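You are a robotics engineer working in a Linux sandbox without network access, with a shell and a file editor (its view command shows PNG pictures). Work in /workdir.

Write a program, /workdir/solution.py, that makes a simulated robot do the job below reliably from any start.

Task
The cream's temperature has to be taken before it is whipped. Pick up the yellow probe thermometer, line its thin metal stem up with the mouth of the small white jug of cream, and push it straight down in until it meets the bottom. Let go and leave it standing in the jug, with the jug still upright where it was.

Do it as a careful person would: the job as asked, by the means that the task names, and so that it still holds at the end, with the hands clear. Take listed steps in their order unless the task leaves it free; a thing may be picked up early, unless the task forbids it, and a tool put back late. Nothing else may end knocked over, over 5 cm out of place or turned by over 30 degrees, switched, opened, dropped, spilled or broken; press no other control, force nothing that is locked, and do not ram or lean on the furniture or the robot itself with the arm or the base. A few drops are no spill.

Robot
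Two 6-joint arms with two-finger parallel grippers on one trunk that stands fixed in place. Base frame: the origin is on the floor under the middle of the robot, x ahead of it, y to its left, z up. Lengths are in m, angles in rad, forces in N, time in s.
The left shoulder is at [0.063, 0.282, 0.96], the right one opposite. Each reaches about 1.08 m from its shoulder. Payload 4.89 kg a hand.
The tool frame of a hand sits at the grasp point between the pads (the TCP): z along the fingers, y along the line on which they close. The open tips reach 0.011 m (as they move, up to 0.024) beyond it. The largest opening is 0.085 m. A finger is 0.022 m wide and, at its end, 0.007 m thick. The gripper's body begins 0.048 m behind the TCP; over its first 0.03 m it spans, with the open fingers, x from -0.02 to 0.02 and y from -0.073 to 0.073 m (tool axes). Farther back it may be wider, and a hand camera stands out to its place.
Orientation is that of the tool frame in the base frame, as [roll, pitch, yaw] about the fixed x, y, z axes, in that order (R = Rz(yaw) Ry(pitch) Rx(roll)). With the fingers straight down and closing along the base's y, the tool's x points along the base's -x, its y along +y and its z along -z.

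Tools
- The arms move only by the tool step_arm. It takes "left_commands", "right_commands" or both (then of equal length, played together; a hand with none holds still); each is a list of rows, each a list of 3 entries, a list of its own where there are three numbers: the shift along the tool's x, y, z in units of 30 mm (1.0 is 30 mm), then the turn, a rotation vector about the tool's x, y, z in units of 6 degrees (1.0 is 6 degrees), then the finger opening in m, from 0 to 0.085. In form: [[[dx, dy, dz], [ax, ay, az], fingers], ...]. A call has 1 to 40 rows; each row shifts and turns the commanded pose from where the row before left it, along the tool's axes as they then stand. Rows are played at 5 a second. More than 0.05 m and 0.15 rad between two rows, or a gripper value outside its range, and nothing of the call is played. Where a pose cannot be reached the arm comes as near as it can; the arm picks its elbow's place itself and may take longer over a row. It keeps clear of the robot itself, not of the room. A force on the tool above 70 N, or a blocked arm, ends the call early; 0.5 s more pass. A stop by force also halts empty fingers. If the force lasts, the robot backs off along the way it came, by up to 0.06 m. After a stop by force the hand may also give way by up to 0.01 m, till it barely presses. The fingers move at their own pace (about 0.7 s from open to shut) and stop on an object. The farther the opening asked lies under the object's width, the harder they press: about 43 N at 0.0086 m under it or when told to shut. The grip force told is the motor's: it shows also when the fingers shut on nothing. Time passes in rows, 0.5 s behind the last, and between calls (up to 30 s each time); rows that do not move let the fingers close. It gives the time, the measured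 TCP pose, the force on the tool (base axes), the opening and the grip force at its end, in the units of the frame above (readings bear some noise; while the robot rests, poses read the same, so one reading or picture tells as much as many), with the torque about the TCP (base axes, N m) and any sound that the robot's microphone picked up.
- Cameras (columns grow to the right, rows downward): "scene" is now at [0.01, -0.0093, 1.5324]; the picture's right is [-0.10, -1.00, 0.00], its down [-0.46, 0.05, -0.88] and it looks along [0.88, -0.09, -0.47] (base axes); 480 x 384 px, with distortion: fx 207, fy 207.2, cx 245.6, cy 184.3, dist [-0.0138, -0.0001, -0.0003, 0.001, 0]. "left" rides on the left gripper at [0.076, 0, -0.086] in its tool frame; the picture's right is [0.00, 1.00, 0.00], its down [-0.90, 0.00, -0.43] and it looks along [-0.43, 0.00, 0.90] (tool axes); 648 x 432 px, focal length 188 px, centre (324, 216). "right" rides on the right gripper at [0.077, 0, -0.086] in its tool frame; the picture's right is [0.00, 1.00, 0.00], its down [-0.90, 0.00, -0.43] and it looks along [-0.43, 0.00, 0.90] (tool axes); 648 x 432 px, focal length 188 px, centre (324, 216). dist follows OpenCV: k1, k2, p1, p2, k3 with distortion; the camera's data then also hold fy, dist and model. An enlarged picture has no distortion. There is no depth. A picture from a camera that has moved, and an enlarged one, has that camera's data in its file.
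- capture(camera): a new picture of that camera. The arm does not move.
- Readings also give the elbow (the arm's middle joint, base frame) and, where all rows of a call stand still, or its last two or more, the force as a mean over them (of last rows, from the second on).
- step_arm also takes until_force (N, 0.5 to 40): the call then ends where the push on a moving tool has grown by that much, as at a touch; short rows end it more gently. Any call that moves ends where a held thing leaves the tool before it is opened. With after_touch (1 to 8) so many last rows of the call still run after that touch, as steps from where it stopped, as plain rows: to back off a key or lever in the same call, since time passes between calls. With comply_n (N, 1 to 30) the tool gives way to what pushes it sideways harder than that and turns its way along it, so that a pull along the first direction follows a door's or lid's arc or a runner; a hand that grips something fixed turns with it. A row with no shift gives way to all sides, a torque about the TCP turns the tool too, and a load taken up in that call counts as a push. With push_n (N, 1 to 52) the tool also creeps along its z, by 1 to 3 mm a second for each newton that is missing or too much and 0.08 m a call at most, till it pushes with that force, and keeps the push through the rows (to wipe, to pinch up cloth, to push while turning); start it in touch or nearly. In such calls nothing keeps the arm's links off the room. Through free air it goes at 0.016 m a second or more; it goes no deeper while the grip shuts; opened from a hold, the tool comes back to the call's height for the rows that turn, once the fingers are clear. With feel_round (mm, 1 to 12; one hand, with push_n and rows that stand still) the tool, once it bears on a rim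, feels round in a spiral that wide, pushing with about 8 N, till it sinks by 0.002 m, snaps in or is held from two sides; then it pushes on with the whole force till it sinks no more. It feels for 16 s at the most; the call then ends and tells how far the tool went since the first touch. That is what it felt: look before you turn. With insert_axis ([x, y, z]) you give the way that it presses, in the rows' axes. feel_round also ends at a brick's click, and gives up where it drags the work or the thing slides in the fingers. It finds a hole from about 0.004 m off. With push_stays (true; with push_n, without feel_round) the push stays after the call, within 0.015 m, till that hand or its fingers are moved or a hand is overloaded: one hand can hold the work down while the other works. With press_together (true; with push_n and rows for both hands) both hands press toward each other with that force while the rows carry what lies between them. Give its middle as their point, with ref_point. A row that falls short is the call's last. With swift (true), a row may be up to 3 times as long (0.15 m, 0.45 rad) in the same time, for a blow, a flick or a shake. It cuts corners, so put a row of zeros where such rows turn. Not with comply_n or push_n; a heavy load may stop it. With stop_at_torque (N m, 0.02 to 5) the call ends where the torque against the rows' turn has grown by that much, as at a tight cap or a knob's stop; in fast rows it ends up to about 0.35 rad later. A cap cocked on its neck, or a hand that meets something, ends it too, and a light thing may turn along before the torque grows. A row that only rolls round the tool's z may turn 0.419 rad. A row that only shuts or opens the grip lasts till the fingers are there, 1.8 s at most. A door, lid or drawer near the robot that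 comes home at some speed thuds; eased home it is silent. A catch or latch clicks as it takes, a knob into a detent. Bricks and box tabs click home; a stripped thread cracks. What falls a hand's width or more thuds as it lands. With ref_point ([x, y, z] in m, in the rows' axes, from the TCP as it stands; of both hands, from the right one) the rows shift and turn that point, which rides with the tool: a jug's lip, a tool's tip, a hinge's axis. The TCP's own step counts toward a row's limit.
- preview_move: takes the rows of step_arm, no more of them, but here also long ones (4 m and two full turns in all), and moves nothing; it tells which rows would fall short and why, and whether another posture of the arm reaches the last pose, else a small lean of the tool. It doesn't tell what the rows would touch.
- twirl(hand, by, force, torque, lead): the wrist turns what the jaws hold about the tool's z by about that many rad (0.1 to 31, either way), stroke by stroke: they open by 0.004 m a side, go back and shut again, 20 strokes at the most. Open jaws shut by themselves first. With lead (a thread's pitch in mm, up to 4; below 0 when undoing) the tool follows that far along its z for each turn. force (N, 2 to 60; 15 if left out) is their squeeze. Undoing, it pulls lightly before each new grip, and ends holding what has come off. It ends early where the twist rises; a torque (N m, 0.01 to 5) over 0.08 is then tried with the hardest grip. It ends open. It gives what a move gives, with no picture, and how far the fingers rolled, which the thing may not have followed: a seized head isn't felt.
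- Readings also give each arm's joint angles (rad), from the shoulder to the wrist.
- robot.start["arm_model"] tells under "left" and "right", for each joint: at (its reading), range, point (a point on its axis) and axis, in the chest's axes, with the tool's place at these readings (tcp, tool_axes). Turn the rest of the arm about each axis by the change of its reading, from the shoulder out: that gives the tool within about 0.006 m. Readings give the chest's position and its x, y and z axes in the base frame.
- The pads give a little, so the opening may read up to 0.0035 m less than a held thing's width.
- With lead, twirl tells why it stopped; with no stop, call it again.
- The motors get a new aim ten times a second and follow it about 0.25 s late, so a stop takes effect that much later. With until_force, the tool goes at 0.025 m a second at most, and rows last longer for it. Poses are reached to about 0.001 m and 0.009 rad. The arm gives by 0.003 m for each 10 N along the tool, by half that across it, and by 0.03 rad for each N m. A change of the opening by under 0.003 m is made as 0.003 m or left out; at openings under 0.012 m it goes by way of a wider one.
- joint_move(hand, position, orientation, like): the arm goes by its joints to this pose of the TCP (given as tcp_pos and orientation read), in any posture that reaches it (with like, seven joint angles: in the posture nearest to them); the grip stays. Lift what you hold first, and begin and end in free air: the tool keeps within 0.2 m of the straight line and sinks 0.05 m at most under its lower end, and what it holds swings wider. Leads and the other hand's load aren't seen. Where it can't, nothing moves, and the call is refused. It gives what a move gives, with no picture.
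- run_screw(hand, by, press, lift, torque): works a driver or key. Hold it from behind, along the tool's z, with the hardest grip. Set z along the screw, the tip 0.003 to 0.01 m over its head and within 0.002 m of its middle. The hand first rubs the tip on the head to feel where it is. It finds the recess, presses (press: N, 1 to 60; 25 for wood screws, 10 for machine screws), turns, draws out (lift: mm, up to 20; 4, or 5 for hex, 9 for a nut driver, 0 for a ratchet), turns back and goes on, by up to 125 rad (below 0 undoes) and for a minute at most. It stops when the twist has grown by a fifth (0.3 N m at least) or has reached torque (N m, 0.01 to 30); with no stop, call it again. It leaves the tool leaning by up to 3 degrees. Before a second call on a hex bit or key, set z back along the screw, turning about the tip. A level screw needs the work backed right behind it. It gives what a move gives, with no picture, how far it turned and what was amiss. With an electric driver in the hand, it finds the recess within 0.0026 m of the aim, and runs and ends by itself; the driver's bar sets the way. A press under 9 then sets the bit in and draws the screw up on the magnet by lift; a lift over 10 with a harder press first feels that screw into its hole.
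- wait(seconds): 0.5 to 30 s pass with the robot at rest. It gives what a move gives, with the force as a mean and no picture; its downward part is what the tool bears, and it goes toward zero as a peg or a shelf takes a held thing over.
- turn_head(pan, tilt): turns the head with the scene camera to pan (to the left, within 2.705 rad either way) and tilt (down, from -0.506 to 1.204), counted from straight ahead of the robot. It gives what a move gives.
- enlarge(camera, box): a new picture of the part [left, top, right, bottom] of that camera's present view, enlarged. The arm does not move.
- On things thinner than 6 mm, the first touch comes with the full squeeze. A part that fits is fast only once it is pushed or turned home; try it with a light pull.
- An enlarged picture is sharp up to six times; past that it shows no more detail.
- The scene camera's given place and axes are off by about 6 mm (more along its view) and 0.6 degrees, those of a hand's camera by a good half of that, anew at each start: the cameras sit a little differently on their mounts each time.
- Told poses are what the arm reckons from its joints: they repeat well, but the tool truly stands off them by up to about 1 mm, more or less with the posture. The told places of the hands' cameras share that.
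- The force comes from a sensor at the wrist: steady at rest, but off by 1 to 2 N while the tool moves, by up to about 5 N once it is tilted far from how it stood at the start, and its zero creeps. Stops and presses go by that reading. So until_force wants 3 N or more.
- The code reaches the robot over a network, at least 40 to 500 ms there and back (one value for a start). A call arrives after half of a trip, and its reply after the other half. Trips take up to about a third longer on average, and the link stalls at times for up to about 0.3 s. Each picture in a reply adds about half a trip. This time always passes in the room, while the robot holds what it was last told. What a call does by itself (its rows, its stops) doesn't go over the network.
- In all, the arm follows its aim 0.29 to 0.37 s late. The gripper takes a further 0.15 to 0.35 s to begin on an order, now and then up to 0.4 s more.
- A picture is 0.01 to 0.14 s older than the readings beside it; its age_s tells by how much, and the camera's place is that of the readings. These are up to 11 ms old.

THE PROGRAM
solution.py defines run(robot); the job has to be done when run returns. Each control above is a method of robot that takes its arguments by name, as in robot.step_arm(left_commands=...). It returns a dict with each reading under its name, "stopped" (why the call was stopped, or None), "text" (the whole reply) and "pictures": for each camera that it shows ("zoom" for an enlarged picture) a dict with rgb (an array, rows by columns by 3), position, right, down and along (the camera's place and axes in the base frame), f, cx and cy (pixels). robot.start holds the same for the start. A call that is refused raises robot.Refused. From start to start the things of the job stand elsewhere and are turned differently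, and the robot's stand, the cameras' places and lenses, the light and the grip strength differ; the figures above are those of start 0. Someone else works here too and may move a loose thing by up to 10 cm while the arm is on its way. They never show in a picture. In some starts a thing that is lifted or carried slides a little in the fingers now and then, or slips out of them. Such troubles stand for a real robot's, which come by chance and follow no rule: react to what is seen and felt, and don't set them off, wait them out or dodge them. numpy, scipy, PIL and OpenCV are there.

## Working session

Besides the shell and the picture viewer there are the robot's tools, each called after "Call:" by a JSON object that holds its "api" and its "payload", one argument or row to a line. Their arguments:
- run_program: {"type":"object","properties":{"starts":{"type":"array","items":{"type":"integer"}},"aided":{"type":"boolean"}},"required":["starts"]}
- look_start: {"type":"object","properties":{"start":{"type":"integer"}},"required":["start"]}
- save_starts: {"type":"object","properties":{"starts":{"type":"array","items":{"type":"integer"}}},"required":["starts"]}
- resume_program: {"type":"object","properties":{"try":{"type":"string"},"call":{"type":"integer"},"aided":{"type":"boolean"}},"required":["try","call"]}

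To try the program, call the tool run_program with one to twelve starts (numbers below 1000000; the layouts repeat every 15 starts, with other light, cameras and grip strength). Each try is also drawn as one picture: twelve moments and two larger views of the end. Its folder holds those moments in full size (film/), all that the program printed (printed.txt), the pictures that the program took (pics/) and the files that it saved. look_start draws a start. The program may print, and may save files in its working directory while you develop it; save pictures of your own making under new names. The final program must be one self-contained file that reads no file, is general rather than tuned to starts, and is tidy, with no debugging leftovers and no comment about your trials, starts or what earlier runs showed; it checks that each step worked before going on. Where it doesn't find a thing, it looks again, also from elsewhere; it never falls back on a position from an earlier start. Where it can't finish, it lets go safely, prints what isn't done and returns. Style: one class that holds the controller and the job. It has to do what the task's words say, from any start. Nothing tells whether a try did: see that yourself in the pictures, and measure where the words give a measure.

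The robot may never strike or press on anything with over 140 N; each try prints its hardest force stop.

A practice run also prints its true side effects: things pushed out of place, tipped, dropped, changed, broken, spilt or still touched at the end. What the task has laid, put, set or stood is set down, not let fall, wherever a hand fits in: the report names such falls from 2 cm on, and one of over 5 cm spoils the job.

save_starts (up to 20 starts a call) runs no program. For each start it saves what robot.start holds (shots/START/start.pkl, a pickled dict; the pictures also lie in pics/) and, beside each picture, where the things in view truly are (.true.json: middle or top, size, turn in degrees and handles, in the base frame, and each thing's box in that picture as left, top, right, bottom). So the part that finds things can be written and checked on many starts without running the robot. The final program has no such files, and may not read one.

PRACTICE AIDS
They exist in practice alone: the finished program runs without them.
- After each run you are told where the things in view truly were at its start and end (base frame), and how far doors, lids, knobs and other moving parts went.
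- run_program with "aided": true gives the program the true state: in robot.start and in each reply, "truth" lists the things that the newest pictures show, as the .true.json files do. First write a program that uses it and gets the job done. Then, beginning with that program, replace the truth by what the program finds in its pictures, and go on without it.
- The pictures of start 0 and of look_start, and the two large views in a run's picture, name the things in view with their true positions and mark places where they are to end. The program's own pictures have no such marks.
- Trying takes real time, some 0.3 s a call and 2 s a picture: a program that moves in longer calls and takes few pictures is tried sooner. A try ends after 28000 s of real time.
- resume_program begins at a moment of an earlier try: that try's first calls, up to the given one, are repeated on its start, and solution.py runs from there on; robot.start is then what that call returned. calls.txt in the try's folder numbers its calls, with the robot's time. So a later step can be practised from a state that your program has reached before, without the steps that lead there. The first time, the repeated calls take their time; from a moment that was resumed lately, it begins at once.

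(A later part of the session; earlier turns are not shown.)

```bash
cd /workdir && sed -n 330,760p main.py
```

```text
    def rest_pose(hand):
        """Drawn back, out of the head camera's view and the other arm's way."""
        return frame(level(np.pi), -UP, np.array([0.38, -0.43 * SIDE[hand], 1.2]))

    def park(self, hand):
        if near(self.tool(hand), self.rest_pose(hand), 0.03, 10):
            return
        self.fingers[hand] = WIDE
        if not self.travel(hand, self.rest_pose(hand)):
            self.straight(hand, shifted(backed(self.tool(hand), 0.03), 0.04 * UP), until_force=10)
            if not self.travel(hand, self.rest_pose(hand)):
                raise RuntimeError(f"the {hand} arm found no clear way back")

    # ------------------------------------------------------------------ cameras

    @staticmethod
    def eye_of(picture):
        return frame(unit(np.array(picture["right"])), unit(np.array(picture["along"])), np.array(picture["position"]))

    def eye(self, camera):
        """The camera's pose, with what has been learnt about the error of its mount."""
        if camera in HANDS:
            fix = self.hand_fix[camera] if camera == self.holder else np.eye(4)
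            return self.tool(camera) @ fix @ self.mount[camera]
        pose = self.eye_of(self.lens[camera])
        pose[:3, :3] = self.head_fix @ pose[:3, :3]
        return pose

    @staticmethod
    def project(picture, points):
        seen = (points - picture["eye"][:3, 3]) @ picture["eye"][:3, :3]
        return seen[..., :2] / np.maximum(seen[..., 2:], 0.01) * picture["f"] + [picture["cx"], picture["cy"]]

    @staticmethod
    def onto_level(picture, pixels, height):
        slopes = (pixels - [picture["cx"], picture["cy"]]) / picture["f"]
        rays = np.concatenate([slopes, np.ones_like(slopes[..., :1])], -1) @ picture["eye"][:3, :3].T
        return picture["eye"][:3, 3] + rays * (height - picture["eye"][2, 3]) / np.minimum(rays[..., 2:], -0.01)

    def view(self, camera, points):
        """An enlarged picture that takes in these points."""
        lens = dict(self.lens[camera], eye=self.eye(camera))
        full = np.array(lens["rgb"].shape[1::-1], float)
        pixels = self.project(lens, points)
        low, high = np.clip(pixels.min(0), 0, full), np.clip(pixels.max(0), 0, full)
        size = full * np.clip(((high - low) / full).max(), 1 / 6, 0.9)
        corner = np.clip((low + high - size) / 2, 0, full - size)
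        box = [int(v) for v in (*corner, *(corner + size))]
        picture = self.robot.enlarge(camera=camera, box=box)["pictures"]["zoom"]
        return dict(picture, eye=self.eye(camera), window=self.window(picture, self.body.get(camera, np.inf)))

    @staticmethod
    def body_slope(picture):
        """The slope below which the gripper's dark body fills the middle of its camera's picture."""
        slopes = np.arange(0.95, 0.58, -0.002)
        pixels = np.dstack(np.meshgrid(np.linspace(-0.06, 0.06, 25), slopes)) * picture["f"]
        grey = np.median(sample(picture["rgb"].mean(2), pixels + [picture["cx"], picture["cy"]]), 1)
        dark = np.logical_and.accumulate(grey < 1.4 * np.median(grey[:40]) + 14)
        return slopes[max(dark.sum() - 1, 0)] - 0.015

    @staticmethod
    def window(picture, slope=np.inf):
        """The hull of the part of a picture above a slope."""
        bottom, right = np.array(picture["rgb"].shape[:2]) - 1.0
        bottom = np.clip(picture["cy"] + slope * picture["f"], 1.0, bottom)
        return hull(np.array([[0, 0], [right, 0], [right, bottom], [0, bottom]]))

    def panorama(self):
        """The whole counter from the head, put together from enlarged pictures."""
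        tiles = [self.view("scene", corners([0.93, y, self.counter + 0.08], [0.28, 0.13, 0.09]))
                 for y in (0.36, 0.04, -0.28, -0.55)]
        f = max(tile["f"] for tile in tiles)
        size = np.array(tiles[0]["rgb"].shape[1::-1])
        boxes = np.array([(np.array([[0, 0], size]) - [t["cx"], t["cy"]]) * f / t["f"] for t in tiles])
        low, high = boxes[:, 0].min(0), boxes[:, 1].max(0)
        rgb = np.zeros((*(high - low).astype(int)[::-1], 3), np.uint8)
        for tile, (corner, _) in zip(tiles, boxes):
            placing = np.column_stack([np.eye(2) * f / tile["f"], corner - low])
            cv2.warpAffine(tile["rgb"], placing, rgb.shape[1::-1], rgb, borderMode=cv2.BORDER_TRANSPARENT)
        picture = {"rgb": rgb, "f": f, "cx": -low[0], "cy": -low[1], "eye": tiles[0]["eye"]}
        return dict(picture, window=self.window(picture))

    # ------------------------------------------------------------------ finding round things

    def find_rim(self, picture, shape, middle, reach, walls=0.0, avoid=None):
        """The middle of a level rim within a box, and the share of its outline that shows as an edge.

        walls is the weight of the two upright edges under the rim.
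        """
        radius, height = shape
        scale = picture["f"] / np.linalg.norm(middle - picture["eye"][:3, 3])  # pixels per metre
        grey = np.log(picture["rgb"].astype(np.float32).mean(2) + 20)
        blur = max(0.8, 0.0006 * scale)
        grey = cv2.GaussianBlur(grey, (0, 0), blur)
        slope = np.dstack([cv2.Sobel(grey, cv2.CV_32F, 1, 0), cv2.Sobel(grey, cv2.CV_32F, 0, 1)]) * blur / 8
        angles = np.linspace(0, 2 * np.pi, 48, endpoint=False)

        def edge_share(points, tangents):
            pixels = self.project(picture, points)
            along = unit(self.project(picture, points + 0.001 * tangents) - pixels)
            seen = cv2.remap(slope, pixels.astype(np.float32), None, cv2.INTER_LINEAR)
            power = dot(seen, seen)
            square = 1 - dot(seen, along) ** 2 / (power + 1e-12)
            return (power / (power + 0.01 ** 2) * (square ** 6 - 0.2) / 0.8).mean(-1)

        def score(middles):
            value = edge_share(middles[:, None] + radius * level(angles), level(angles + np.pi / 2))
            if walls:
                aside = unit(np.cross(middles - picture["eye"][:3, 3], UP))[:, None]
                drops = np.linspace(0.15, 0.85, 8)[:, None] * height * UP
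                points = np.concatenate([middles[:, None] + s * radius * aside - drops for s in (-1, 1)], 1)
                value = (1 - walls) * value + walls * edge_share(points, UP)
            if avoid is not None:
                value[np.linalg.norm((middles - avoid)[:, :2], axis=1) < JUG[0] + radius - 0.015] = -1
            return value

        for step in (0.003, 0.0007):
            spans = [np.arange(-(r // step), r // step + 1) * step for r in reach]
            middles = middle + np.stack(np.meshgrid(*spans), -1).reshape(-1, 3)
            values = np.concatenate([score(part) for part in np.array_split(middles, len(middles) // 5000 + 1)])
            middle, reach = middles[values.argmax()], np.minimum(reach, 0.004)
        return middles[values > values.max() - 0.02].mean(0), values.max()

    def find_on_counter(self, picture, shape, x, y, reach, least, **options):
        middle = np.array([x, y, self.counter + shape[1]])
        middle, share = self.find_rim(picture, shape, middle, [*reach, 0.0], **options)
        return middle if share > least else None

    def find_jug(self, picture, x, y, reach, least=0.42):
        return self.find_on_counter(picture, JUG, x, y, reach, least)

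    def jug_from_head(self, reach=(0.13, 0.13), least=0.55):
        """Where the head now sees the jug, near its last place; None if it doesn't."""
        picture = self.view("scene", corners(self.jug - 0.02 * UP, [0.16, 0.16, 0.03]))
        return self.find_jug(picture, *self.jug[:2], reach, least)

    # ------------------------------------------------------------------ finding the thermometer

    @staticmethod
    def yellowness(picture):
        """How much yellow each pixel has, plain and as a share of its brightness, with the colour cast taken out."""
        rgb = cv2.GaussianBlur(picture["rgb"].astype(np.float32), (0, 0), 0.7)
        colours = rgb[::4, ::4].reshape(-1, 3) + 10
        rgb /= np.median(colours / colours.mean(1, keepdims=True), 0)
        red, green, blue = np.moveaxis(rgb, -1, 0)
        amount = np.minimum(red, green) - blue
        return amount, amount / (rgb.max(2) + 12)

    def yellow_patches(self, picture):
        """Hulls that may be the handle: its display can split it, glare pales it, and shiny things mirror it."""
        amount, purity = self.yellowness(picture)
        purity[int(picture["window"][:, 1].max()) + 1:] = 0
        for least in (0.24, 0.35, 0.5):
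            mask = cv2.morphologyEx((purity > least).astype(np.uint8), cv2.MORPH_OPEN, np.ones((3, 3), np.uint8))
            _, labels = cv2.connectedComponents(mask)
            weights = np.bincount(labels.ravel(), (mask * amount * purity).ravel())
            main, *others = [hull(np.argwhere(labels == k)[:, ::-1].astype(float)) for k in np.argsort(-weights)[:3]
                             if k and weights[k] > max(500, 0.04 * weights.max())] or [None]
            if main is None:
                return
            for count in range(len(others) + 1):
                for parts in itertools.combinations(others, count):
                    yield hull(np.vstack([main, *parts]))

    def silhouettes(self, picture, pose, mirrored):
        """Outlines of the handle at this pose: alone, and with the mirror image that it may have in the counter."""
        halves = np.array([HANDLE_LENGTH, HANDLE_WIDTH, HANDLE_WIDTH]) / 2 - HANDLE_BEVEL * (1 - np.eye(3))
        points = carry(pose, np.concatenate([corners(0.0, half) for half in halves]))
        alone = hull(self.project(picture, points))
        if not mirrored:
            return alone, alone
        return alone, hull(np.vstack([alone, self.project(picture, points * [1, 1, -1] + 2 * self.counter * UP)]))

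    def overlap(self, picture, patch, pose, mirrored=False):
        """How well the yellow patch and the handle's outline cover each other, from 0 to 1."""
        least, most = self.silhouettes(picture, pose, mirrored)
        in_view = max(common_area(least, picture["window"]), 0.3 * common_area(least), 1.0)
        return min(common_area(patch, least) / in_view, common_area(patch, most) / max(common_area(patch), 1.0))

    def patch_at(self, picture, pose, mirrored=False, enough=1.0):
        """The yellow patch that agrees best with the handle at this pose, and its overlap.

        Of those with enough overlap it is the first, which has the most of the handle's shaded bevels.
        """
        return max(((patch, self.overlap(picture, patch, pose, mirrored)) for patch in self.yellow_patches(picture)),
                   key=lambda found: min(found[1], enough), default=(None, 0.0))

    def fit_handle(self, outlines, pose_at, spread, mirrored=False, noise=2.0):
        """The pose pose_at(v), for a v of about the given spread, that fits (picture, outline points) pairs."""
        outlines = [(picture, points[outside(picture["window"], points) < -3]) for picture, points in outlines]

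        def misfit(v):
            pose, parts = pose_at(v * spread), [v]
            for picture, points in outlines:
                least, most = self.silhouettes(picture, pose, mirrored)
                parts.append((np.minimum(outside(least, points), 0) + np.maximum(outside(most, points), 0)) / noise)
            return np.concatenate(parts)

        v = np.zeros(len(spread))
        for loss in ("soft_l1", "cauchy"):
            v = least_squares(misfit, v, loss=loss, max_nfev=40).x
        return pose_at(v * spread)

    def near_edges(self, picture, patch):
        """Points, finer than a pixel, on the sides of a held handle and on its end at the top of the picture."""
        points, normals = walk(patch, 400)
        steps = np.arange(-3.5, 3.1, 0.5)
        amount = sample(self.yellowness(picture)[0], points[:, None] + steps[:, None] * normals[:, None])
        fall = np.maximum(-np.diff(amount), 0)
        found = points + normals * (fall ** 2 @ (steps[1:] - 0.25) / (dot(fall, fall) + 1e-9))[:, None]
        return found[(fall.sum(1) > 15) & (normals[:, 1] < 0.35)]

    def far_edge(self, picture, pose, end):
        """Points on that end (an x) of a held handle which lies low in the picture; None where it is hidden."""
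        left, right = self.project(picture, carry(pose, np.array([[end, -0.011, 0.008], [end, 0.011, 0.008]])))[:, 0]
        columns, rows = np.linspace(left, right, 240), np.arange(0, picture["window"][:, 1].max(), 0.5)
        amount, purity = (sample(image, np.dstack(np.meshgrid(columns, rows))) for image in self.yellowness(picture))
        last = rows[(purity > 0.22).mean(1) > 0.06].max(initial=0)
        middle = slice(70, -70)
        fall = np.maximum(-np.diff(amount[:, middle].mean(1)), 0) * (np.abs(rows[1:] - last - 0.5) < 3.5)
        if last > rows[-1] - 3 or fall.sum() < 7:
            return None
        row = fall ** 2 @ (rows[1:] - 0.25) / dot(fall, fall)
        return np.column_stack(np.broadcast_arrays(columns[middle], row))

    def lying(self, x, y, heading):
        x, y, heading = np.broadcast_arrays(x, y, heading)
        return frame(level(heading), UP, np.stack([x, y, np.full(x.shape, self.counter + HANDLE_WIDTH / 2)], -1))

    @staticmethod
    def upright(tip, heading):
        """The thermometer standing on its tip, with its frame's z turned toward a heading."""
        return frame(-UP, level(heading), tip + TIP_AT * UP)

    def leaning(self, heading, toward, share=1.0, first_tip=None):
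        """The thermometer in the jug, this share of the way from upright to resting on the rim."""
        floor = self.jug + (JUG_FLOOR - JUG[1]) * UP
        first_tip = floor if first_tip is None else first_tip
        lean, way = REST_LEAN * share, level(toward)
        tip = first_tip + min(1.0, 1.2 * share) * (floor - REST_FOOT * way - first_tip) * [1, 1, 0]
        axis = np.cos(lean) * UP + np.sin(lean) * way
        face = level(heading)
        face = face + dot(face, way)[..., None] * ((np.cos(lean) - 1) * way - np.sin(lean) * UP)
        return frame(-axis, face, tip + 0.002 * np.sin(lean) * UP + TIP_AT * axis)

    def find_lying(self, picture, patch):
        """The thermometer flat on the counter, either way round, and how well that fits."""
        points = self.onto_level(picture, patch, self.counter + HANDLE_WIDTH / 2)[:, :2]
        middle, (length, width), angle = cv2.minAreaRect(points.astype(np.float32) * 1000)
        guess = np.array([middle[0] / 1000, middle[1] / 1000, np.radians(angle + (90 if width > length else 0))])
        pose = self.fit_handle([(picture, walk(patch)[0])], lambda v: self.lying(*guess + v), [0.02, 0.02, 0.3], True)
        return pose, self.overlap(picture, patch, pose, mirrored=True)

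    def find_leaning(self, picture, patch):
        """The thermometer resting in the jug, and how well that fits."""
        ways = np.radians(np.arange(0, 360, 4.0))
        fits = [self.overlap(picture, patch, pose) for pose in self.leaning(ways, ways)]
        if max(fits) < 0.3:
            return None, 0.0
        toward = ways[np.argmax(fits)]

        def pose_at(v):
            return shifted(self.leaning(toward + v[3], toward + v[0]), [v[1], v[2], 0])

        pose = self.fit_handle([(picture, walk(patch)[0])], pose_at, [0.1, 0.001, 0.001, 0.5])
        return pose, self.overlap(picture, patch, pose)

    def stem_sign(self, picture, pose):
        """Evidence that the stem leaves the handle at its +x end: a thin line there, and the groove near it."""
        grey = np.log(cv2.GaussianBlur(picture["rgb"].astype(np.float32), (0, 0), 0.7) + 20)

        def shades(along, aside, above):
            points = np.stack(np.broadcast_arrays(along[:, None], aside, above), -1)
            return sample(grey, self.project(picture, carry(pose, points))).mean(-1)

        evidence = []
        for end in (1, -1):
            along, aside = np.linspace(0.075, 0.15, 40), np.arange(-0.012, 0.0121, 0.0005)
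            line = 0.0
            for slant in np.linspace(-0.06, 0.06, 9):
                strip = shades(end * along, aside + slant * (along[:, None] - 0.065), 0.0)
                ridge = np.abs(strip[:, 7:-7] - (strip[:, :-14] + strip[:, 14:]) / 2)
                ridge -= np.abs(strip[:, :-14] - strip[:, 14:]) / 2
                line = max(line, np.percentile(ridge, 35, axis=0).max())
            top = shades(end * np.arange(0.012, 0.048, 0.0005), np.linspace(-0.005, 0.005, 7), HANDLE_WIDTH / 2).mean(1)
            groove = ((top[:-20] + top[20:]) / 2 - top[10:-10]).max()
            evidence.append(np.sqrt(line) + np.sqrt(max(groove, 0.0)))
        return evidence[0] - evidence[1]

    def find_probe(self, picture, close=True):
        """The pose of the thermometer on the counter or in the jug; None if it isn't seen well enough."""
        patches = list(self.yellow_patches(picture))
        if not patches:
            return None
        pose, fit = max((self.find_lying(picture, patch) for patch in patches), key=lambda found: found[1])
        if self.been_at_jug:
            in_jug, jug_fit = max((self.find_leaning(picture, patch) for patch in patches), key=lambda found: found[1])
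            if jug_fit > max(0.7, fit if close else fit - 0.2):
                return in_jug
        if close and fit < 0.75:
            return None
        return pose if self.stem_sign(picture, pose) > 0 else pose @ np.diag([-1.0, -1.0, 1.0, 1.0])

    @staticmethod
    def is_in_jug(pose):
        return pose[2, 0] < -0.5

    def holding(self):
        return -0.004 < self.now[self.holder + "_opening"] - HANDLE_WIDTH < 0.007

    def shows_butt(self, hand, grip):
        """Whether the hand's camera sees the handle's rear end, without which the stem's direction is unsure."""
        butt = np.array([[HANDLE_BEVEL - HANDLE_LENGTH / 2, 0.0, HANDLE_WIDTH / 2]])
        _, down, along = carry(np.linalg.inv(self.mount[hand]) @ grip, butt)[0]
        return down < (self.body[hand] - 0.04) * along

    def seen_grip(self):
        """The thermometer's pose in the tool frame as the holding hand's camera shows it, or None.

        Between the fingers the handle is in deep shade, so the fine measure rests on its two ends.
        It takes a view from the side: none with an end hidden, and none from beyond an end.
        """
        hand, tool = self.holder, self.tool(self.holder)
        if abs((np.linalg.inv(self.grip) @ self.mount[hand])[0, 3]) > 0.072:
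            return None
        believed, spread = tool @ self.grip, [0.02, 0.003, 0.01, 0.2]

        def pose_at(v):
            axes = Rotation.from_rotvec([0, v[3], 0]).as_matrix()
            return believed @ frame(axes[:, 0], axes[:, 2], v[:3])

        whole = self.view(hand, carry(believed, corners(0.0, [0.09, 0.02, 0.015])))
        patch, _ = self.patch_at(whole, believed)
        if patch is None:
            return None
        rough = self.fit_handle([(whole, walk(patch)[0])], pose_at, spread)
        end = 0.052 * np.sign(self.grip[0, 0])
        close = self.view(hand, carry(rough, corners([end, 0.0, 0.008], [0.022, 0.02, 0.004])))
        near_patch, far_edge = self.patch_at(close, rough, enough=0.6)[0], self.far_edge(whole, rough, -end)
        if near_patch is None or far_edge is None:
            return None
        outlines = [(whole, far_edge), (close, self.near_edges(close, near_patch))]
        pose = self.fit_handle(outlines, pose_at, spread, noise=0.5)
        return np.linalg.inv(tool) @ pose if self.patch_at(whole, pose)[1] > 0.7 else None

    def check_grip(self):
        """Follow a slide of the thermometer in the fingers.  False if it is no longer held."""
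        if not self.holding():
            hand, self.holder, self.grip = self.holder, None, None
            self.set_fingers(hand, AJAR)
            if self.work_ease(hand, backed(self.tool(hand), STAND_OFF)) > USABLE:
                self.straight(hand, backed(self.tool(hand), STAND_OFF), 0.01)
            return False
        seen = self.seen_grip()
        self.grip_seen = seen is not None
        if self.grip_seen and not near(self.grip, seen, 0.0015, 1.0):
            self.grip = seen
        return True

    # ------------------------------------------------------------------ looking round

    def front(self):
        """An x that is surely over the counter: as near as anything was seen standing on it."""
        feet = [thing[0] - shape[0] for thing, shape in ((self.jug, JUG), (self.dredger, DREDGER), (self.bowl, BOWL))
                if thing is not None]
        return min(feet, default=0.8) + 0.02

    def look_at(self, target, reach, hands=HANDS, tried=0):
        """Bring a hand's camera over a point, as steeply as it reaches, and take a picture."""
        pitch, swing, away = (v.reshape(-1, 1) for v in np.meshgrid(
            np.radians([0, 15, 30, 45, 60]), np.radians([-45, -20, 0, 20, 45]), [0.14, 0.18, 0.24]))
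        options = []
        for hand in hands:
            out = target - SHOULDER[hand]
            ahead = level(np.arctan2(out[1], out[0]) + swing[:, 0])
            z, x = np.sin(pitch) * ahead - np.cos(pitch) * UP, -np.cos(pitch) * ahead - np.sin(pitch) * UP
            poses = frame(x, z, target - (away + 0.05 * tried) * z - (0.04 - 0.05 * tried) * x)
            ease = self.ease(hand, self.joints_for(hand, poses))
            merit = (np.minimum(ease, 0.9) - (0.4 * pitch + 0.1 * np.abs(swing) + away)[:, 0]
                     - 0.1 * np.linalg.norm(target - self.tool(hand)[:3, 3]))
            options += [(m, hand, pose) for m, e, pose in zip(merit, ease, poses) if e > 0.4]
        for _, hand, pose in sorted(options, key=lambda option: -option[0])[:4]:
            self.park(HANDS[hand == "left"])
            self.fingers[hand] = WIDE
            if self.travel(hand, pose):
                return self.view(hand, corners(target, [reach, reach, 0.0]))
        return None

    def looks(self, guess, height, reach):
        """Pictures, each with the point it is aimed at: twice at a guessed place, then along the counter."""
        places = [] if guess is None else [(guess, 0), (guess, 1)]
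        places += [(np.array([x, y, height]), 1) for x, y in ((0.85, 0.3), (0.85, 0.0), (0.85, -0.22), (1.05, 0.15))]
        for target, tried in places:
            picture = self.look_at(target, reach + 0.08 * tried, tried=tried)
            if picture is not None:
                yield target, picture

    def survey(self):
        """Find the things from the head, with both arms out of the way."""
        for hand in HANDS:
            self.park(hand)
        self.lens["scene"] = self.robot.capture(camera="scene")["pictures"]["scene"]
        picture = self.panorama()
        if self.jug is None:
            self.jug = self.find_jug(picture, 0.93, 0.1, (0.3, 0.45))
        self.dredger = self.find_on_counter(picture, DREDGER, 0.95, 0.05, (0.3, 0.45), 0.42, walls=0.4, avoid=self.jug)
        bowl = self.find_on_counter(picture, BOWL, 0.9, -0.45, (0.2, 0.18), 0.25)
        self.bowl = self.bowl if bowl is None else bowl
        self.probe = self.find_probe(picture, close=False)

    def measure_jug(self):
        """Measure the jug from a hand, and turn the head camera's axes so that it agrees."""
        for target, picture in self.looks(self.jug, self.counter + JUG[1], 0.17):
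            jug = self.find_jug(picture, *target[:2], (0.2, 0.2))
            if jug is not None:
                break
        else:
            raise RuntimeError("the jug was not found standing upright")
        self.jug = jug
        for hand in HANDS:
            self.park(hand)
        from_head = self.jug_from_head((0.08, 0.045), 0.42)
        if from_head is not None:
            eye = self.eye("scene")[:3, 3]
            turn = Rotation.from_rotvec(np.cross(unit(from_head - eye), unit(jug - eye)))
            self.head_fix, self.head_set = turn.as_matrix() @ self.head_fix, True

    def measure_probe(self):
        """Measure the thermometer from a hand, in a picture that shows the whole handle."""
        guess = self.probe if self.left_standing is None else self.left_standing
        for _, picture in self.looks(None if guess is None else guess[:3, 3], self.counter, 0.2):
```

```bash
cd /workdir && sed -n 760,1180p main.py
```

```text
        for _, picture in self.looks(None if guess is None else guess[:3, 3], self.counter, 0.2):
            pose = self.find_probe(picture)
            if pose is not None and outside(picture["window"], self.silhouettes(picture, pose, False)[0]).max() < 0:
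                self.probe, self.probe_seen = pose, True
                if self.dredger is not None:
                    dredger = self.find_on_counter(picture, DREDGER, *self.dredger[:2], (0.03, 0.03), 0.5, walls=0.4)
                    self.dredger = self.dredger if dredger is None else dredger
                return
        raise RuntimeError("the thermometer was not found")

    # ------------------------------------------------------------------ planning

    @staticmethod
    def grip_for(tilt, along, roll=0.0):
        """Fingers tilted toward the tip and rolled to a side, camera on the tip's side, ends just off the counter."""
        x, y, z = Rotation.from_euler("YX", [-tilt, np.pi + roll]).as_matrix().T
        height = (-FINGER_TIP * z[2] + FINGER_HALF_WIDTH * abs(x[2]) + 0.023 * abs(y[2])
                  + 0.002 - HANDLE_WIDTH / 2)
        return np.linalg.inv(frame(x, z, np.array([along, 0.0, 0.0]) + height / z[2] * z))

    def grasp_ease(self, hand, probe, grip):
        pose = probe @ np.linalg.inv(grip)
        return self.work_ease(hand, backed(pose, STAND_OFF), pose, shifted(pose, STAND_OFF * UP))

    def plan_push(self, hand, grip, headings=None):
        """The best way to put the thermometer in the jug: (merit, its heading, the way that it will lean)."""
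        headings = np.radians(np.arange(90, 271, 7.5)) if headings is None else headings
        heading, toward = np.meshgrid(headings, np.radians(np.arange(0, 360, 15.0)), indexing="ij")
        toward = toward + heading
        to_tool = np.linalg.inv(grip)
        above = self.upright(self.jug + HOVER * UP, heading[:, :1]) @ to_tool
        way = [self.leaning(heading, toward, share) @ to_tool for share in (0.0, 0.5, 1.0)]
        ease = self.work_ease(hand, above, *way, backed(way[-1], STAND_OFF))

        _, middles, radii = self.posture(hand, self.joints_for(hand, above))
        sight = unit(self.eye("scene")[:3, 3] - self.jug)
        off_sight = (np.linalg.norm(np.cross(middles - self.jug, sight), axis=-1) - radii).min(-1)
        hidden = np.clip(1 - np.nan_to_num(off_sight) / 0.04, 0, 1.5)
        merit = np.where(ease > USABLE, ease - 0.25 * hidden + 0.05 * np.cos(4 * (toward - heading)), -9.0)
        best = np.unravel_index(merit.argmax(), merit.shape)
        return merit[best], heading[best], toward[best]

    def final_grips(self):
        """(merit, hand, grip) of the grips with which the thermometer can be pushed into the jug."""
        found = []
        for hand, tilt, along in itertools.product(HANDS, (5, 12, 20, 30, 40), (-0.03, -0.02, -0.007)):
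            grip = self.grip_for(np.radians(tilt), along)
            merit = self.plan_push(hand, grip)[0]
            if merit > -9 and self.shows_butt(hand, grip):
                found.append((merit - 0.003 * abs(tilt - 22) - 6 * abs(along + 0.022), hand, grip))
        return found

    def grips(self, alongs, rolls, ways=(1, -1), tilts=range(-55, 56, 5)):
        """All grips of these kinds, and how awkward each is.  Way -1 has the camera on the side of the handle."""
        kinds = [kind for kind in itertools.product(tilts, alongs, rolls, ways) if kind[0] * kind[3] > -35]
        grips = [np.diag([way, way, 1.0, 1.0]) @ self.grip_for(np.radians(tilt), along, np.radians(roll))
                 for tilt, along, roll, way in kinds]
        return np.array(grips), np.abs(kinds) @ [0.006, 2.0, 0.01, 0.0]

    def usable_grasps(self, grips, awkward):
        """(hand, grip) for those of the grips that can take the thermometer where it lies, the best first."""
        options = []
        for hand in HANDS:
            ease = self.grasp_ease(hand, self.probe, grips)
            merit = np.minimum(ease, 0.8) - awkward + self.whim(len(grips))
            options += [(m, hand, grip) for m, e, grip in zip(merit, ease, grips) if e > USABLE]
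        return [option[1:] for option in sorted(options, key=lambda option: -option[0])]

    def whim(self, count=None):
        """Chance added to merits after missed grasps, so that the same miss isn't made again and again."""
        return self.random.normal(0, 0.1 * self.misses, count)

    def plan_lay_down(self, hand, grip, finals):
        """A free place on the counter where this grip can lay the thermometer and a final one can take it."""
        x, y, heading = np.meshgrid(self.front() + np.arange(0.02, 0.2, 0.04), np.arange(-0.2, 0.31, 0.05),
                                    np.radians(np.arange(0, 360, 15.0)))
        places = self.lying(x.ravel(), y.ravel(), heading.ravel())
        spine = carry(places, self.spine())
        room = self.clearance(spine, 0.015, self.columns()).min(-1)
        places = places[(room > 0.04) & (spine[..., 0].min(-1) > self.front() - 0.02)]
        merit = self.grasp_ease(hand, places, grip)
        places, merit = places[merit > USABLE], merit[merit > USABLE]
        if not len(places):
            return -9.0, None
        if finals:
            onward = [(self.grasp_ease(taker, places, final), worth) for worth, taker, final in finals]
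            merit = np.minimum(merit, np.max([np.where(e > USABLE, np.minimum(e, w), -9.0) for e, w in onward], 0))
        held = self.probe if self.holder is None else self.tool(hand) @ grip
        merit = (merit - 0.3 * np.linalg.norm(places[:, :3, 3] - held[:3, 3], axis=1)
                 + 0.05 * places[:, :3, 0] @ held[:3, 0])
        return merit.max(), places[merit.argmax()]

    def plan_grasp(self):
        """(hand, grip, to_jug) for a grasp of the handle, or None.

        A grasp that doesn't lead to the jug serves to lay the thermometer at a handier place.
        """
        finals = self.final_grips()
        if not finals:
            raise RuntimeError("no hand reaches the jug")
        if self.is_in_jug(self.probe):
            return self.plan_grasp_in_jug(finals)
        direct = [(min(ease, worth) + self.whim(), hand, grip) for worth, hand, grip in finals
                  for ease in [self.grasp_ease(hand, self.probe, grip)] if ease > USABLE]
        if direct:
            return max(direct, key=lambda option: option[0])[1:] + (True,)
        for rolls in ((0,), (-20, -10, 10, 20)):
            for hand, grip in self.usable_grasps(*self.grips((-0.035, -0.012, 0.012, 0.035), rolls))[:8]:
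                if self.plan_lay_down(hand, grip, finals)[0] > -5:
                    return hand, grip, False
        return None

    def plan_drag(self):
        """(hand, grip, shift) to draw the thermometer by its stem to where its handle is easier to take."""
        shifts = (level(np.radians(np.arange(0, 360, 15.0))) * np.array([0.05, 0.1, 0.15, 0.2])[:, None, None])
        shifts = shifts.reshape(-1, 3)
        ways = shifted(self.probe, np.linspace(0, 1, 7)[:, None, None] * shifts)
        room = self.clearance(carry(ways, self.spine()), 0.012, self.columns())
        free = ((room > np.minimum(room[0] - 0.001, 0.015)).all((0, 2))
                & (ways[-1, :, 0, 3] > min(self.front(), self.probe[0, 3])))
        shifts, ways = shifts[free], ways[:, free]
        onward, _ = self.grips((-0.012, 0.012), (0,), tilts=range(-40, 41, 20))
        gain = np.max([self.grasp_ease(hand, ways[-1][:, None], onward).max(-1) for hand in HANDS], 0)
        gain = np.minimum(gain, 0.8) - np.linalg.norm(shifts, axis=1)
        options = []
        for hand, grip in self.usable_grasps(*self.grips((0.09, 0.13, 0.175), (-20, -10, 0, 10, 20), (-1,)))[:10]:
            usable = self.grasp_ease(hand, ways[::2], grip).min(0) > USABLE
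            options += [(g - 0.02 * len(options) ** 0.5, hand, grip, by) for g, by in zip(gain[usable], shifts[usable])]
        if not options:
            raise RuntimeError("no hand reaches the thermometer")
        return max(options, key=lambda option: option[0])[1:]

    def plan_grasp_in_jug(self, finals):
        """Take the resting thermometer by whichever faces suit: it turns freely on its tip."""
        toward = np.arctan2(-self.probe[1, 0], -self.probe[0, 0])
        headings = np.radians(np.arange(90, 271, 7.5))
        options = []
        for worth, hand, grip in finals:
            grip = shifted(grip, [0.0, 0.0, -0.007])
            way = [self.leaning(headings, toward, share) @ np.linalg.inv(grip) for share in (1.0, 0.5, 0.0)]
            ease = self.work_ease(hand, backed(way[0], STAND_OFF), *way, shifted(way[-1], (JUG[1] + HOVER) * UP))
            if self.shows_butt(hand, grip):
                options += [(min(e, worth) + self.whim(), hand, grip, h) for e, h in zip(ease, headings) if e > USABLE]
        if not options:
            raise RuntimeError("the thermometer stands in the jug unpressed, and no hand reaches it")
        _, hand, grip, heading = max(options, key=lambda option: option[0])
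        self.probe = self.leaning(heading, toward)
        return hand, grip, True

    # ------------------------------------------------------------------ the steps of the job

    def probe_view(self, hand):
        return self.view(hand, carry(self.probe, corners([0.02, 0.0, 0.0], [0.15, 0.12, 0.0])))

    def close_on(self, hand, grip):
        """Shut the fingers on the thermometer.  False, with the hand drawn back, if it isn't where it was thought."""
        in_jug, self.probe_seen = self.is_in_jug(self.probe), False
        self.park(HANDS[hand == "left"])
        self.fingers[hand] = AJAR
        arrived = self.travel(hand, backed(self.probe @ np.linalg.inv(grip), STAND_OFF))
        seen = self.find_probe(self.probe_view(hand)) if arrived else None
        if seen is None:
            return False
        axis, face = seen[:3, 0], self.probe[:3, 2]
        thought, self.probe = self.probe, frame(axis, unit(face - (face @ axis) * axis + 1e-9), seen[:3, 3])
        if not near(thought, self.probe, 0.025, 12) or self.grasp_ease(hand, self.probe, grip) < USABLE / 2:
            self.probe, self.probe_seen = seen, True
            return False
        goal = self.probe @ np.linalg.inv(grip)
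        self.straight(hand, backed(goal, STAND_OFF - 0.01))
        if (self.straight(hand, backed(goal, 0.0 if in_jug else 0.005), 0.006, until_force=TOUCH)
                and (in_jug or self.feel_counter(hand, goal))
                and self.patch_at(self.probe_view(hand), self.probe, mirrored=not in_jug)[1] > 0.6):
            self.set_fingers(hand, SHUT)
            return True
        self.straight(hand, backed(self.tool(hand), STAND_OFF))
        return False

    def pick_up(self, hand, grip, to_jug):
        """Grasp the handle and lift the thermometer.  False if it isn't held in the end."""
        if self.close_on(hand, grip):
            in_jug = self.is_in_jug(self.probe)
            self.note_grip(hand)
            if self.holding() and (not to_jug or self.measure_grip(in_jug)):
                self.probe = None
                return self.lift_out() if in_jug else self.lift()
            self.let_go(hand, self.probe)
        self.misses += not self.probe_seen
        return False

    def drag_clear(self):
        hand, grip, by = self.plan_drag()
        if self.close_on(hand, grip):
            self.straight(hand, shifted(self.tool(hand), by + 0.001 * UP), 0.005, until_force=2 * TOUCH)
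            self.let_go(hand, self.tool(hand) @ grip)
        else:
            self.misses += not self.probe_seen

    def feel_counter(self, hand, goal):
        """Touch the counter with the open fingers and rise by what they will reach down in shutting."""
        if self.straight(hand, shifted(goal, -0.016 * UP), 0.002, until_force=TOUCH):
            return False
        height = self.tool(hand)[2, 3] - goal[2, 3] + 0.0055 - 0.0115 * abs(goal[2, 1])
        return abs(height) < 0.008 and self.straight(hand, shifted(goal, height * UP), 0.004)

    def note_grip(self, hand):
        """The pads have shut on the thermometer, and have drawn it into their middle plane."""
        grip = np.linalg.inv(self.tool(hand)) @ self.probe
        axis = unit(grip[:3, 0] * [1, 0, 1])
        self.holder, self.grip = hand, frame(axis, unit(np.cross(axis, grip[:3, 1])), grip[:3, 3] * [1, 0, 1])

    def measure_grip(self, in_jug):
        """False unless the handle is held by two faces and the camera shows it where it should be.

        On the counter its place is known better than the camera's, so the camera is set by it.
        """
        hand = self.holder
        if in_jug and self.now[hand + "_opening"] > HANDLE_WIDTH + 0.0012:
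            return False
        if not in_jug:
            self.hand_fix[hand] = np.eye(4)
        seen = self.seen_grip()
        if seen is None or not near(self.grip, seen, 0.025, 15 if in_jug else 4):
            return False
        if in_jug:
            self.grip = seen
        else:
            self.hand_fix[hand] = self.grip @ np.linalg.inv(seen)
        return True

    def lift(self):
        self.straight(self.holder, shifted(self.tool(self.holder), STAND_OFF * UP), 0.012)
        return self.check_grip()

    def lift_out(self):
        """Turn the thermometer upright on its tip and draw it out of the jug."""
        hand, held = self.holder, self.tool(self.holder) @ self.grip
        toward, lean = np.arctan2(-held[1, 0], -held[0, 0]), np.arccos(min(-held[2, 0], 1.0))
        face = Rotation.from_rotvec(-lean * level(toward + np.pi / 2)).apply(held[:3, 2])
        shares = np.linspace(0.95 * min(lean / REST_LEAN, 1.0), 0, 16)
        way = [shifted(self.leaning(np.arctan2(face[1], face[0]), toward, share), 0.004 * UP) for share in shares]
        if self.straight(hand, way[0] @ np.linalg.inv(self.grip), 0.005):
            self.play(hand, way[1:] @ np.linalg.inv(self.grip))
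        if self.check_grip():
            self.straight(hand, shifted(self.tool(hand), (JUG[1] + HOVER - 0.01) * UP), 0.012)
        return self.holder is not None and self.check_grip()

    def lay_down(self, finals):
        """Lay the held thermometer on the counter, where one of the final grips can take it."""
        hand = self.holder
        for _ in range(3):
            merit, place = self.plan_lay_down(hand, self.grip, finals)
            if merit < -5:
                merit, place = self.plan_lay_down(hand, self.grip, None)
            if place is None:
                return
            arrived = self.travel(hand, shifted(place @ np.linalg.inv(self.grip), STAND_OFF * UP))
            if not self.check_grip():
                return
            if arrived:
                break
        else:
            return
        self.straight(hand, shifted(place @ np.linalg.inv(self.grip), 0.035 * UP), 0.012)
        self.set_down()

    def set_down(self):
        """Lower the held thermometer till it touches, and let go."""
        hand, tool = self.holder, self.tool(self.holder)
        self.straight(hand, shifted(tool, (self.counter - tool[2, 3]) * UP), 0.002, until_force=TOUCH)
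        self.let_go(hand, self.tool(hand) @ self.grip)

    def let_go(self, hand, place):
        self.holder, self.grip, self.probe = None, None, place
        for opening in (HANDLE_WIDTH + 0.004, HANDLE_WIDTH + 0.01, AJAR):
            self.set_fingers(hand, opening)
        self.straight(hand, backed(self.tool(hand), STAND_OFF), 0.01)

    def line_up(self):
        """Hold the stem upright over the mouth of the jug, as the head sees it now.  Gives the heading."""
        hand, heading, self.been_at_jug = self.holder, None, True
        for _ in range(8):
            seen = self.jug_from_head() if self.head_set else None
            if seen is not None and np.linalg.norm(seen - self.jug) > 0.006:
                self.jug, heading = seen, None
            if heading is not None:
                goal = self.upright(self.jug + HOVER * UP, heading)
                off = carry(self.tool(hand) @ self.grip, self.spine()) - carry(goal, self.spine())
                if np.linalg.norm(off, axis=1).max() < 0.004:
                    return heading if self.grip_seen else None
            merit, heading, _ = self.plan_push(hand, self.grip)
            if merit < -5:
                return None
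            self.travel(hand, self.upright(self.jug + HOVER * UP, heading) @ np.linalg.inv(self.grip))
            if not self.check_grip():
                return None
        return None

    def tip(self):
        return carry(self.tool(self.holder) @ self.grip, self.spine())[-1]

    def stem_in_mouth(self):
        """Whether the holding hand's camera shows the jug's rim round the stem, as far as it is in view."""
        mouth = np.array([*self.tip()[:2], self.jug[2]])
        picture = self.view(self.holder, corners(mouth, [0.06, 0.06, 0.0]))
        rim, share = self.find_rim(picture, JUG, mouth, [0.027, 0.027, 0.0])
        if share > 0.35:
            self.jug = rim if np.linalg.norm(rim - self.jug) > 0.015 else (rim + self.jug) / 2
        ring = self.project(picture, mouth + JUG[0] * level(np.linspace(0, 2 * np.pi, 48)))
        return share > np.clip(0.5 * np.mean(outside(picture["window"], ring) < 0), 0.15, 0.3)

    def push_in(self):
        """Push the upright thermometer straight down till it meets something.  True if that is the jug's bottom."""
        hand, top = self.holder, self.tool(self.holder)
        depth = HOVER + JUG[1] - JUG_FLOOR
        if self.straight(hand, shifted(top, (0.015 - depth) * UP), 0.008, until_force=TOUCH):
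            touched = not self.straight(hand, shifted(top, (-0.012 - depth) * UP), 0.002, until_force=TOUCH)
        else:
            touched = True
        if not self.check_grip():
            return False
        sunk = self.counter + JUG_FLOOR - self.tip()[2]
        if touched and abs(sunk) < 0.012:
            self.hand_fix[hand] = shifted(self.hand_fix[hand], -sunk * self.grip[:3, 0])
            self.grip = shifted(self.grip, -sunk * self.grip[:3, 0])
            if self.stem_in_mouth():
                seat = self.tool(hand)
                return self.play(hand, [shifted(seat, -by * UP) for by in (0.001, 0.002, 0.003, 0.003, 0.0015, 0.0)])
        self.straight(hand, top, 0.012)
        self.check_grip()
        return False

    def rest_on_rim(self, heading):
        """With the tip on the bottom, ease the stem against the rim and let go."""
        hand = self.holder
        merit, _, toward = self.plan_push(hand, self.grip, np.array([heading]))
        if merit < -5:
            self.lift_out()
            return
        tip = self.tip() - 0.0005 * UP
        way = np.array([self.leaning(heading, toward, share, tip) for share in np.linspace(0, 1, 25)[1:]])
        poses = way @ np.linalg.inv(self.grip)
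        if self.straight(hand, poses[0], 0.005) and self.play(hand, poses[1:]):
            self.let_go(hand, way[-1])
        elif self.check_grip():
            self.lift_out()
            return
        self.left_standing = way[-1]

    def put_in_jug(self):
        for _ in range(3):
            heading = self.line_up()
            if heading is not None and self.push_in():
                self.rest_on_rim(heading)
            if heading is None or self.holder is None:
                break
        self.misses += self.holder is not None

    def take_stock(self):
        """Find the jug and the thermometer anew.  True if the job is seen to be done."""
        left_at = self.jug
        self.survey()
        seen = self.jug_from_head(least=0.42) if self.head_set else None
        if seen is None or np.linalg.norm(seen - self.jug) > 0.015:
            self.measure_jug()
            self.survey()
        if self.left_standing is None or not self.head_set or self.probe is None or not self.is_in_jug(self.probe):
            self.measure_probe()
        if self.left_standing is None or not self.is_in_jug(self.probe):
            self.left_standing = None
            return False
        if np.linalg.norm(self.jug - left_at) > 0.03:
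            raise RuntimeError("the thermometer stands in the jug, but the jug has moved")
        return True

    def work(self):
        self.now = self.robot.turn_head(pan=0.0, tilt=0.58)
        for hand in HANDS:
            self.straight(hand, self.rest_pose(hand), 0.03)
        for _ in range(16):
            if not self.probe_seen and self.take_stock():
                return
            plan = self.plan_grasp()
            if plan is None:
                self.drag_clear()
            elif self.pick_up(*plan) and plan[2]:
                self.put_in_jug()
            if self.holder is not None:
                self.lay_down(self.final_grips())
            if self.holder is not None:
                raise RuntimeError("no free place was found to lay the thermometer down")
        raise RuntimeError("too many attempts failed")

    def run(self):
        try:
            self.work()
            trouble = None
        except (RuntimeError, self.robot.Refused) as error:
            trouble = error
        try:
            if self.holder is not None:
                self.lay_down(None)
            if self.holder is not None:
                self.set_down()
            for hand in HANDS:
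                self.park(hand)
        except (RuntimeError, self.robot.Refused) as error:
            trouble = trouble or error
        if trouble is None:
            print("Done: the thermometer stands on the bottom of the jug, resting against its rim.")
        else:
            print(f"Not done: the thermometer was not left standing in the jug as asked ({trouble}).")


def run(robot):
    Job(robot).run()
```

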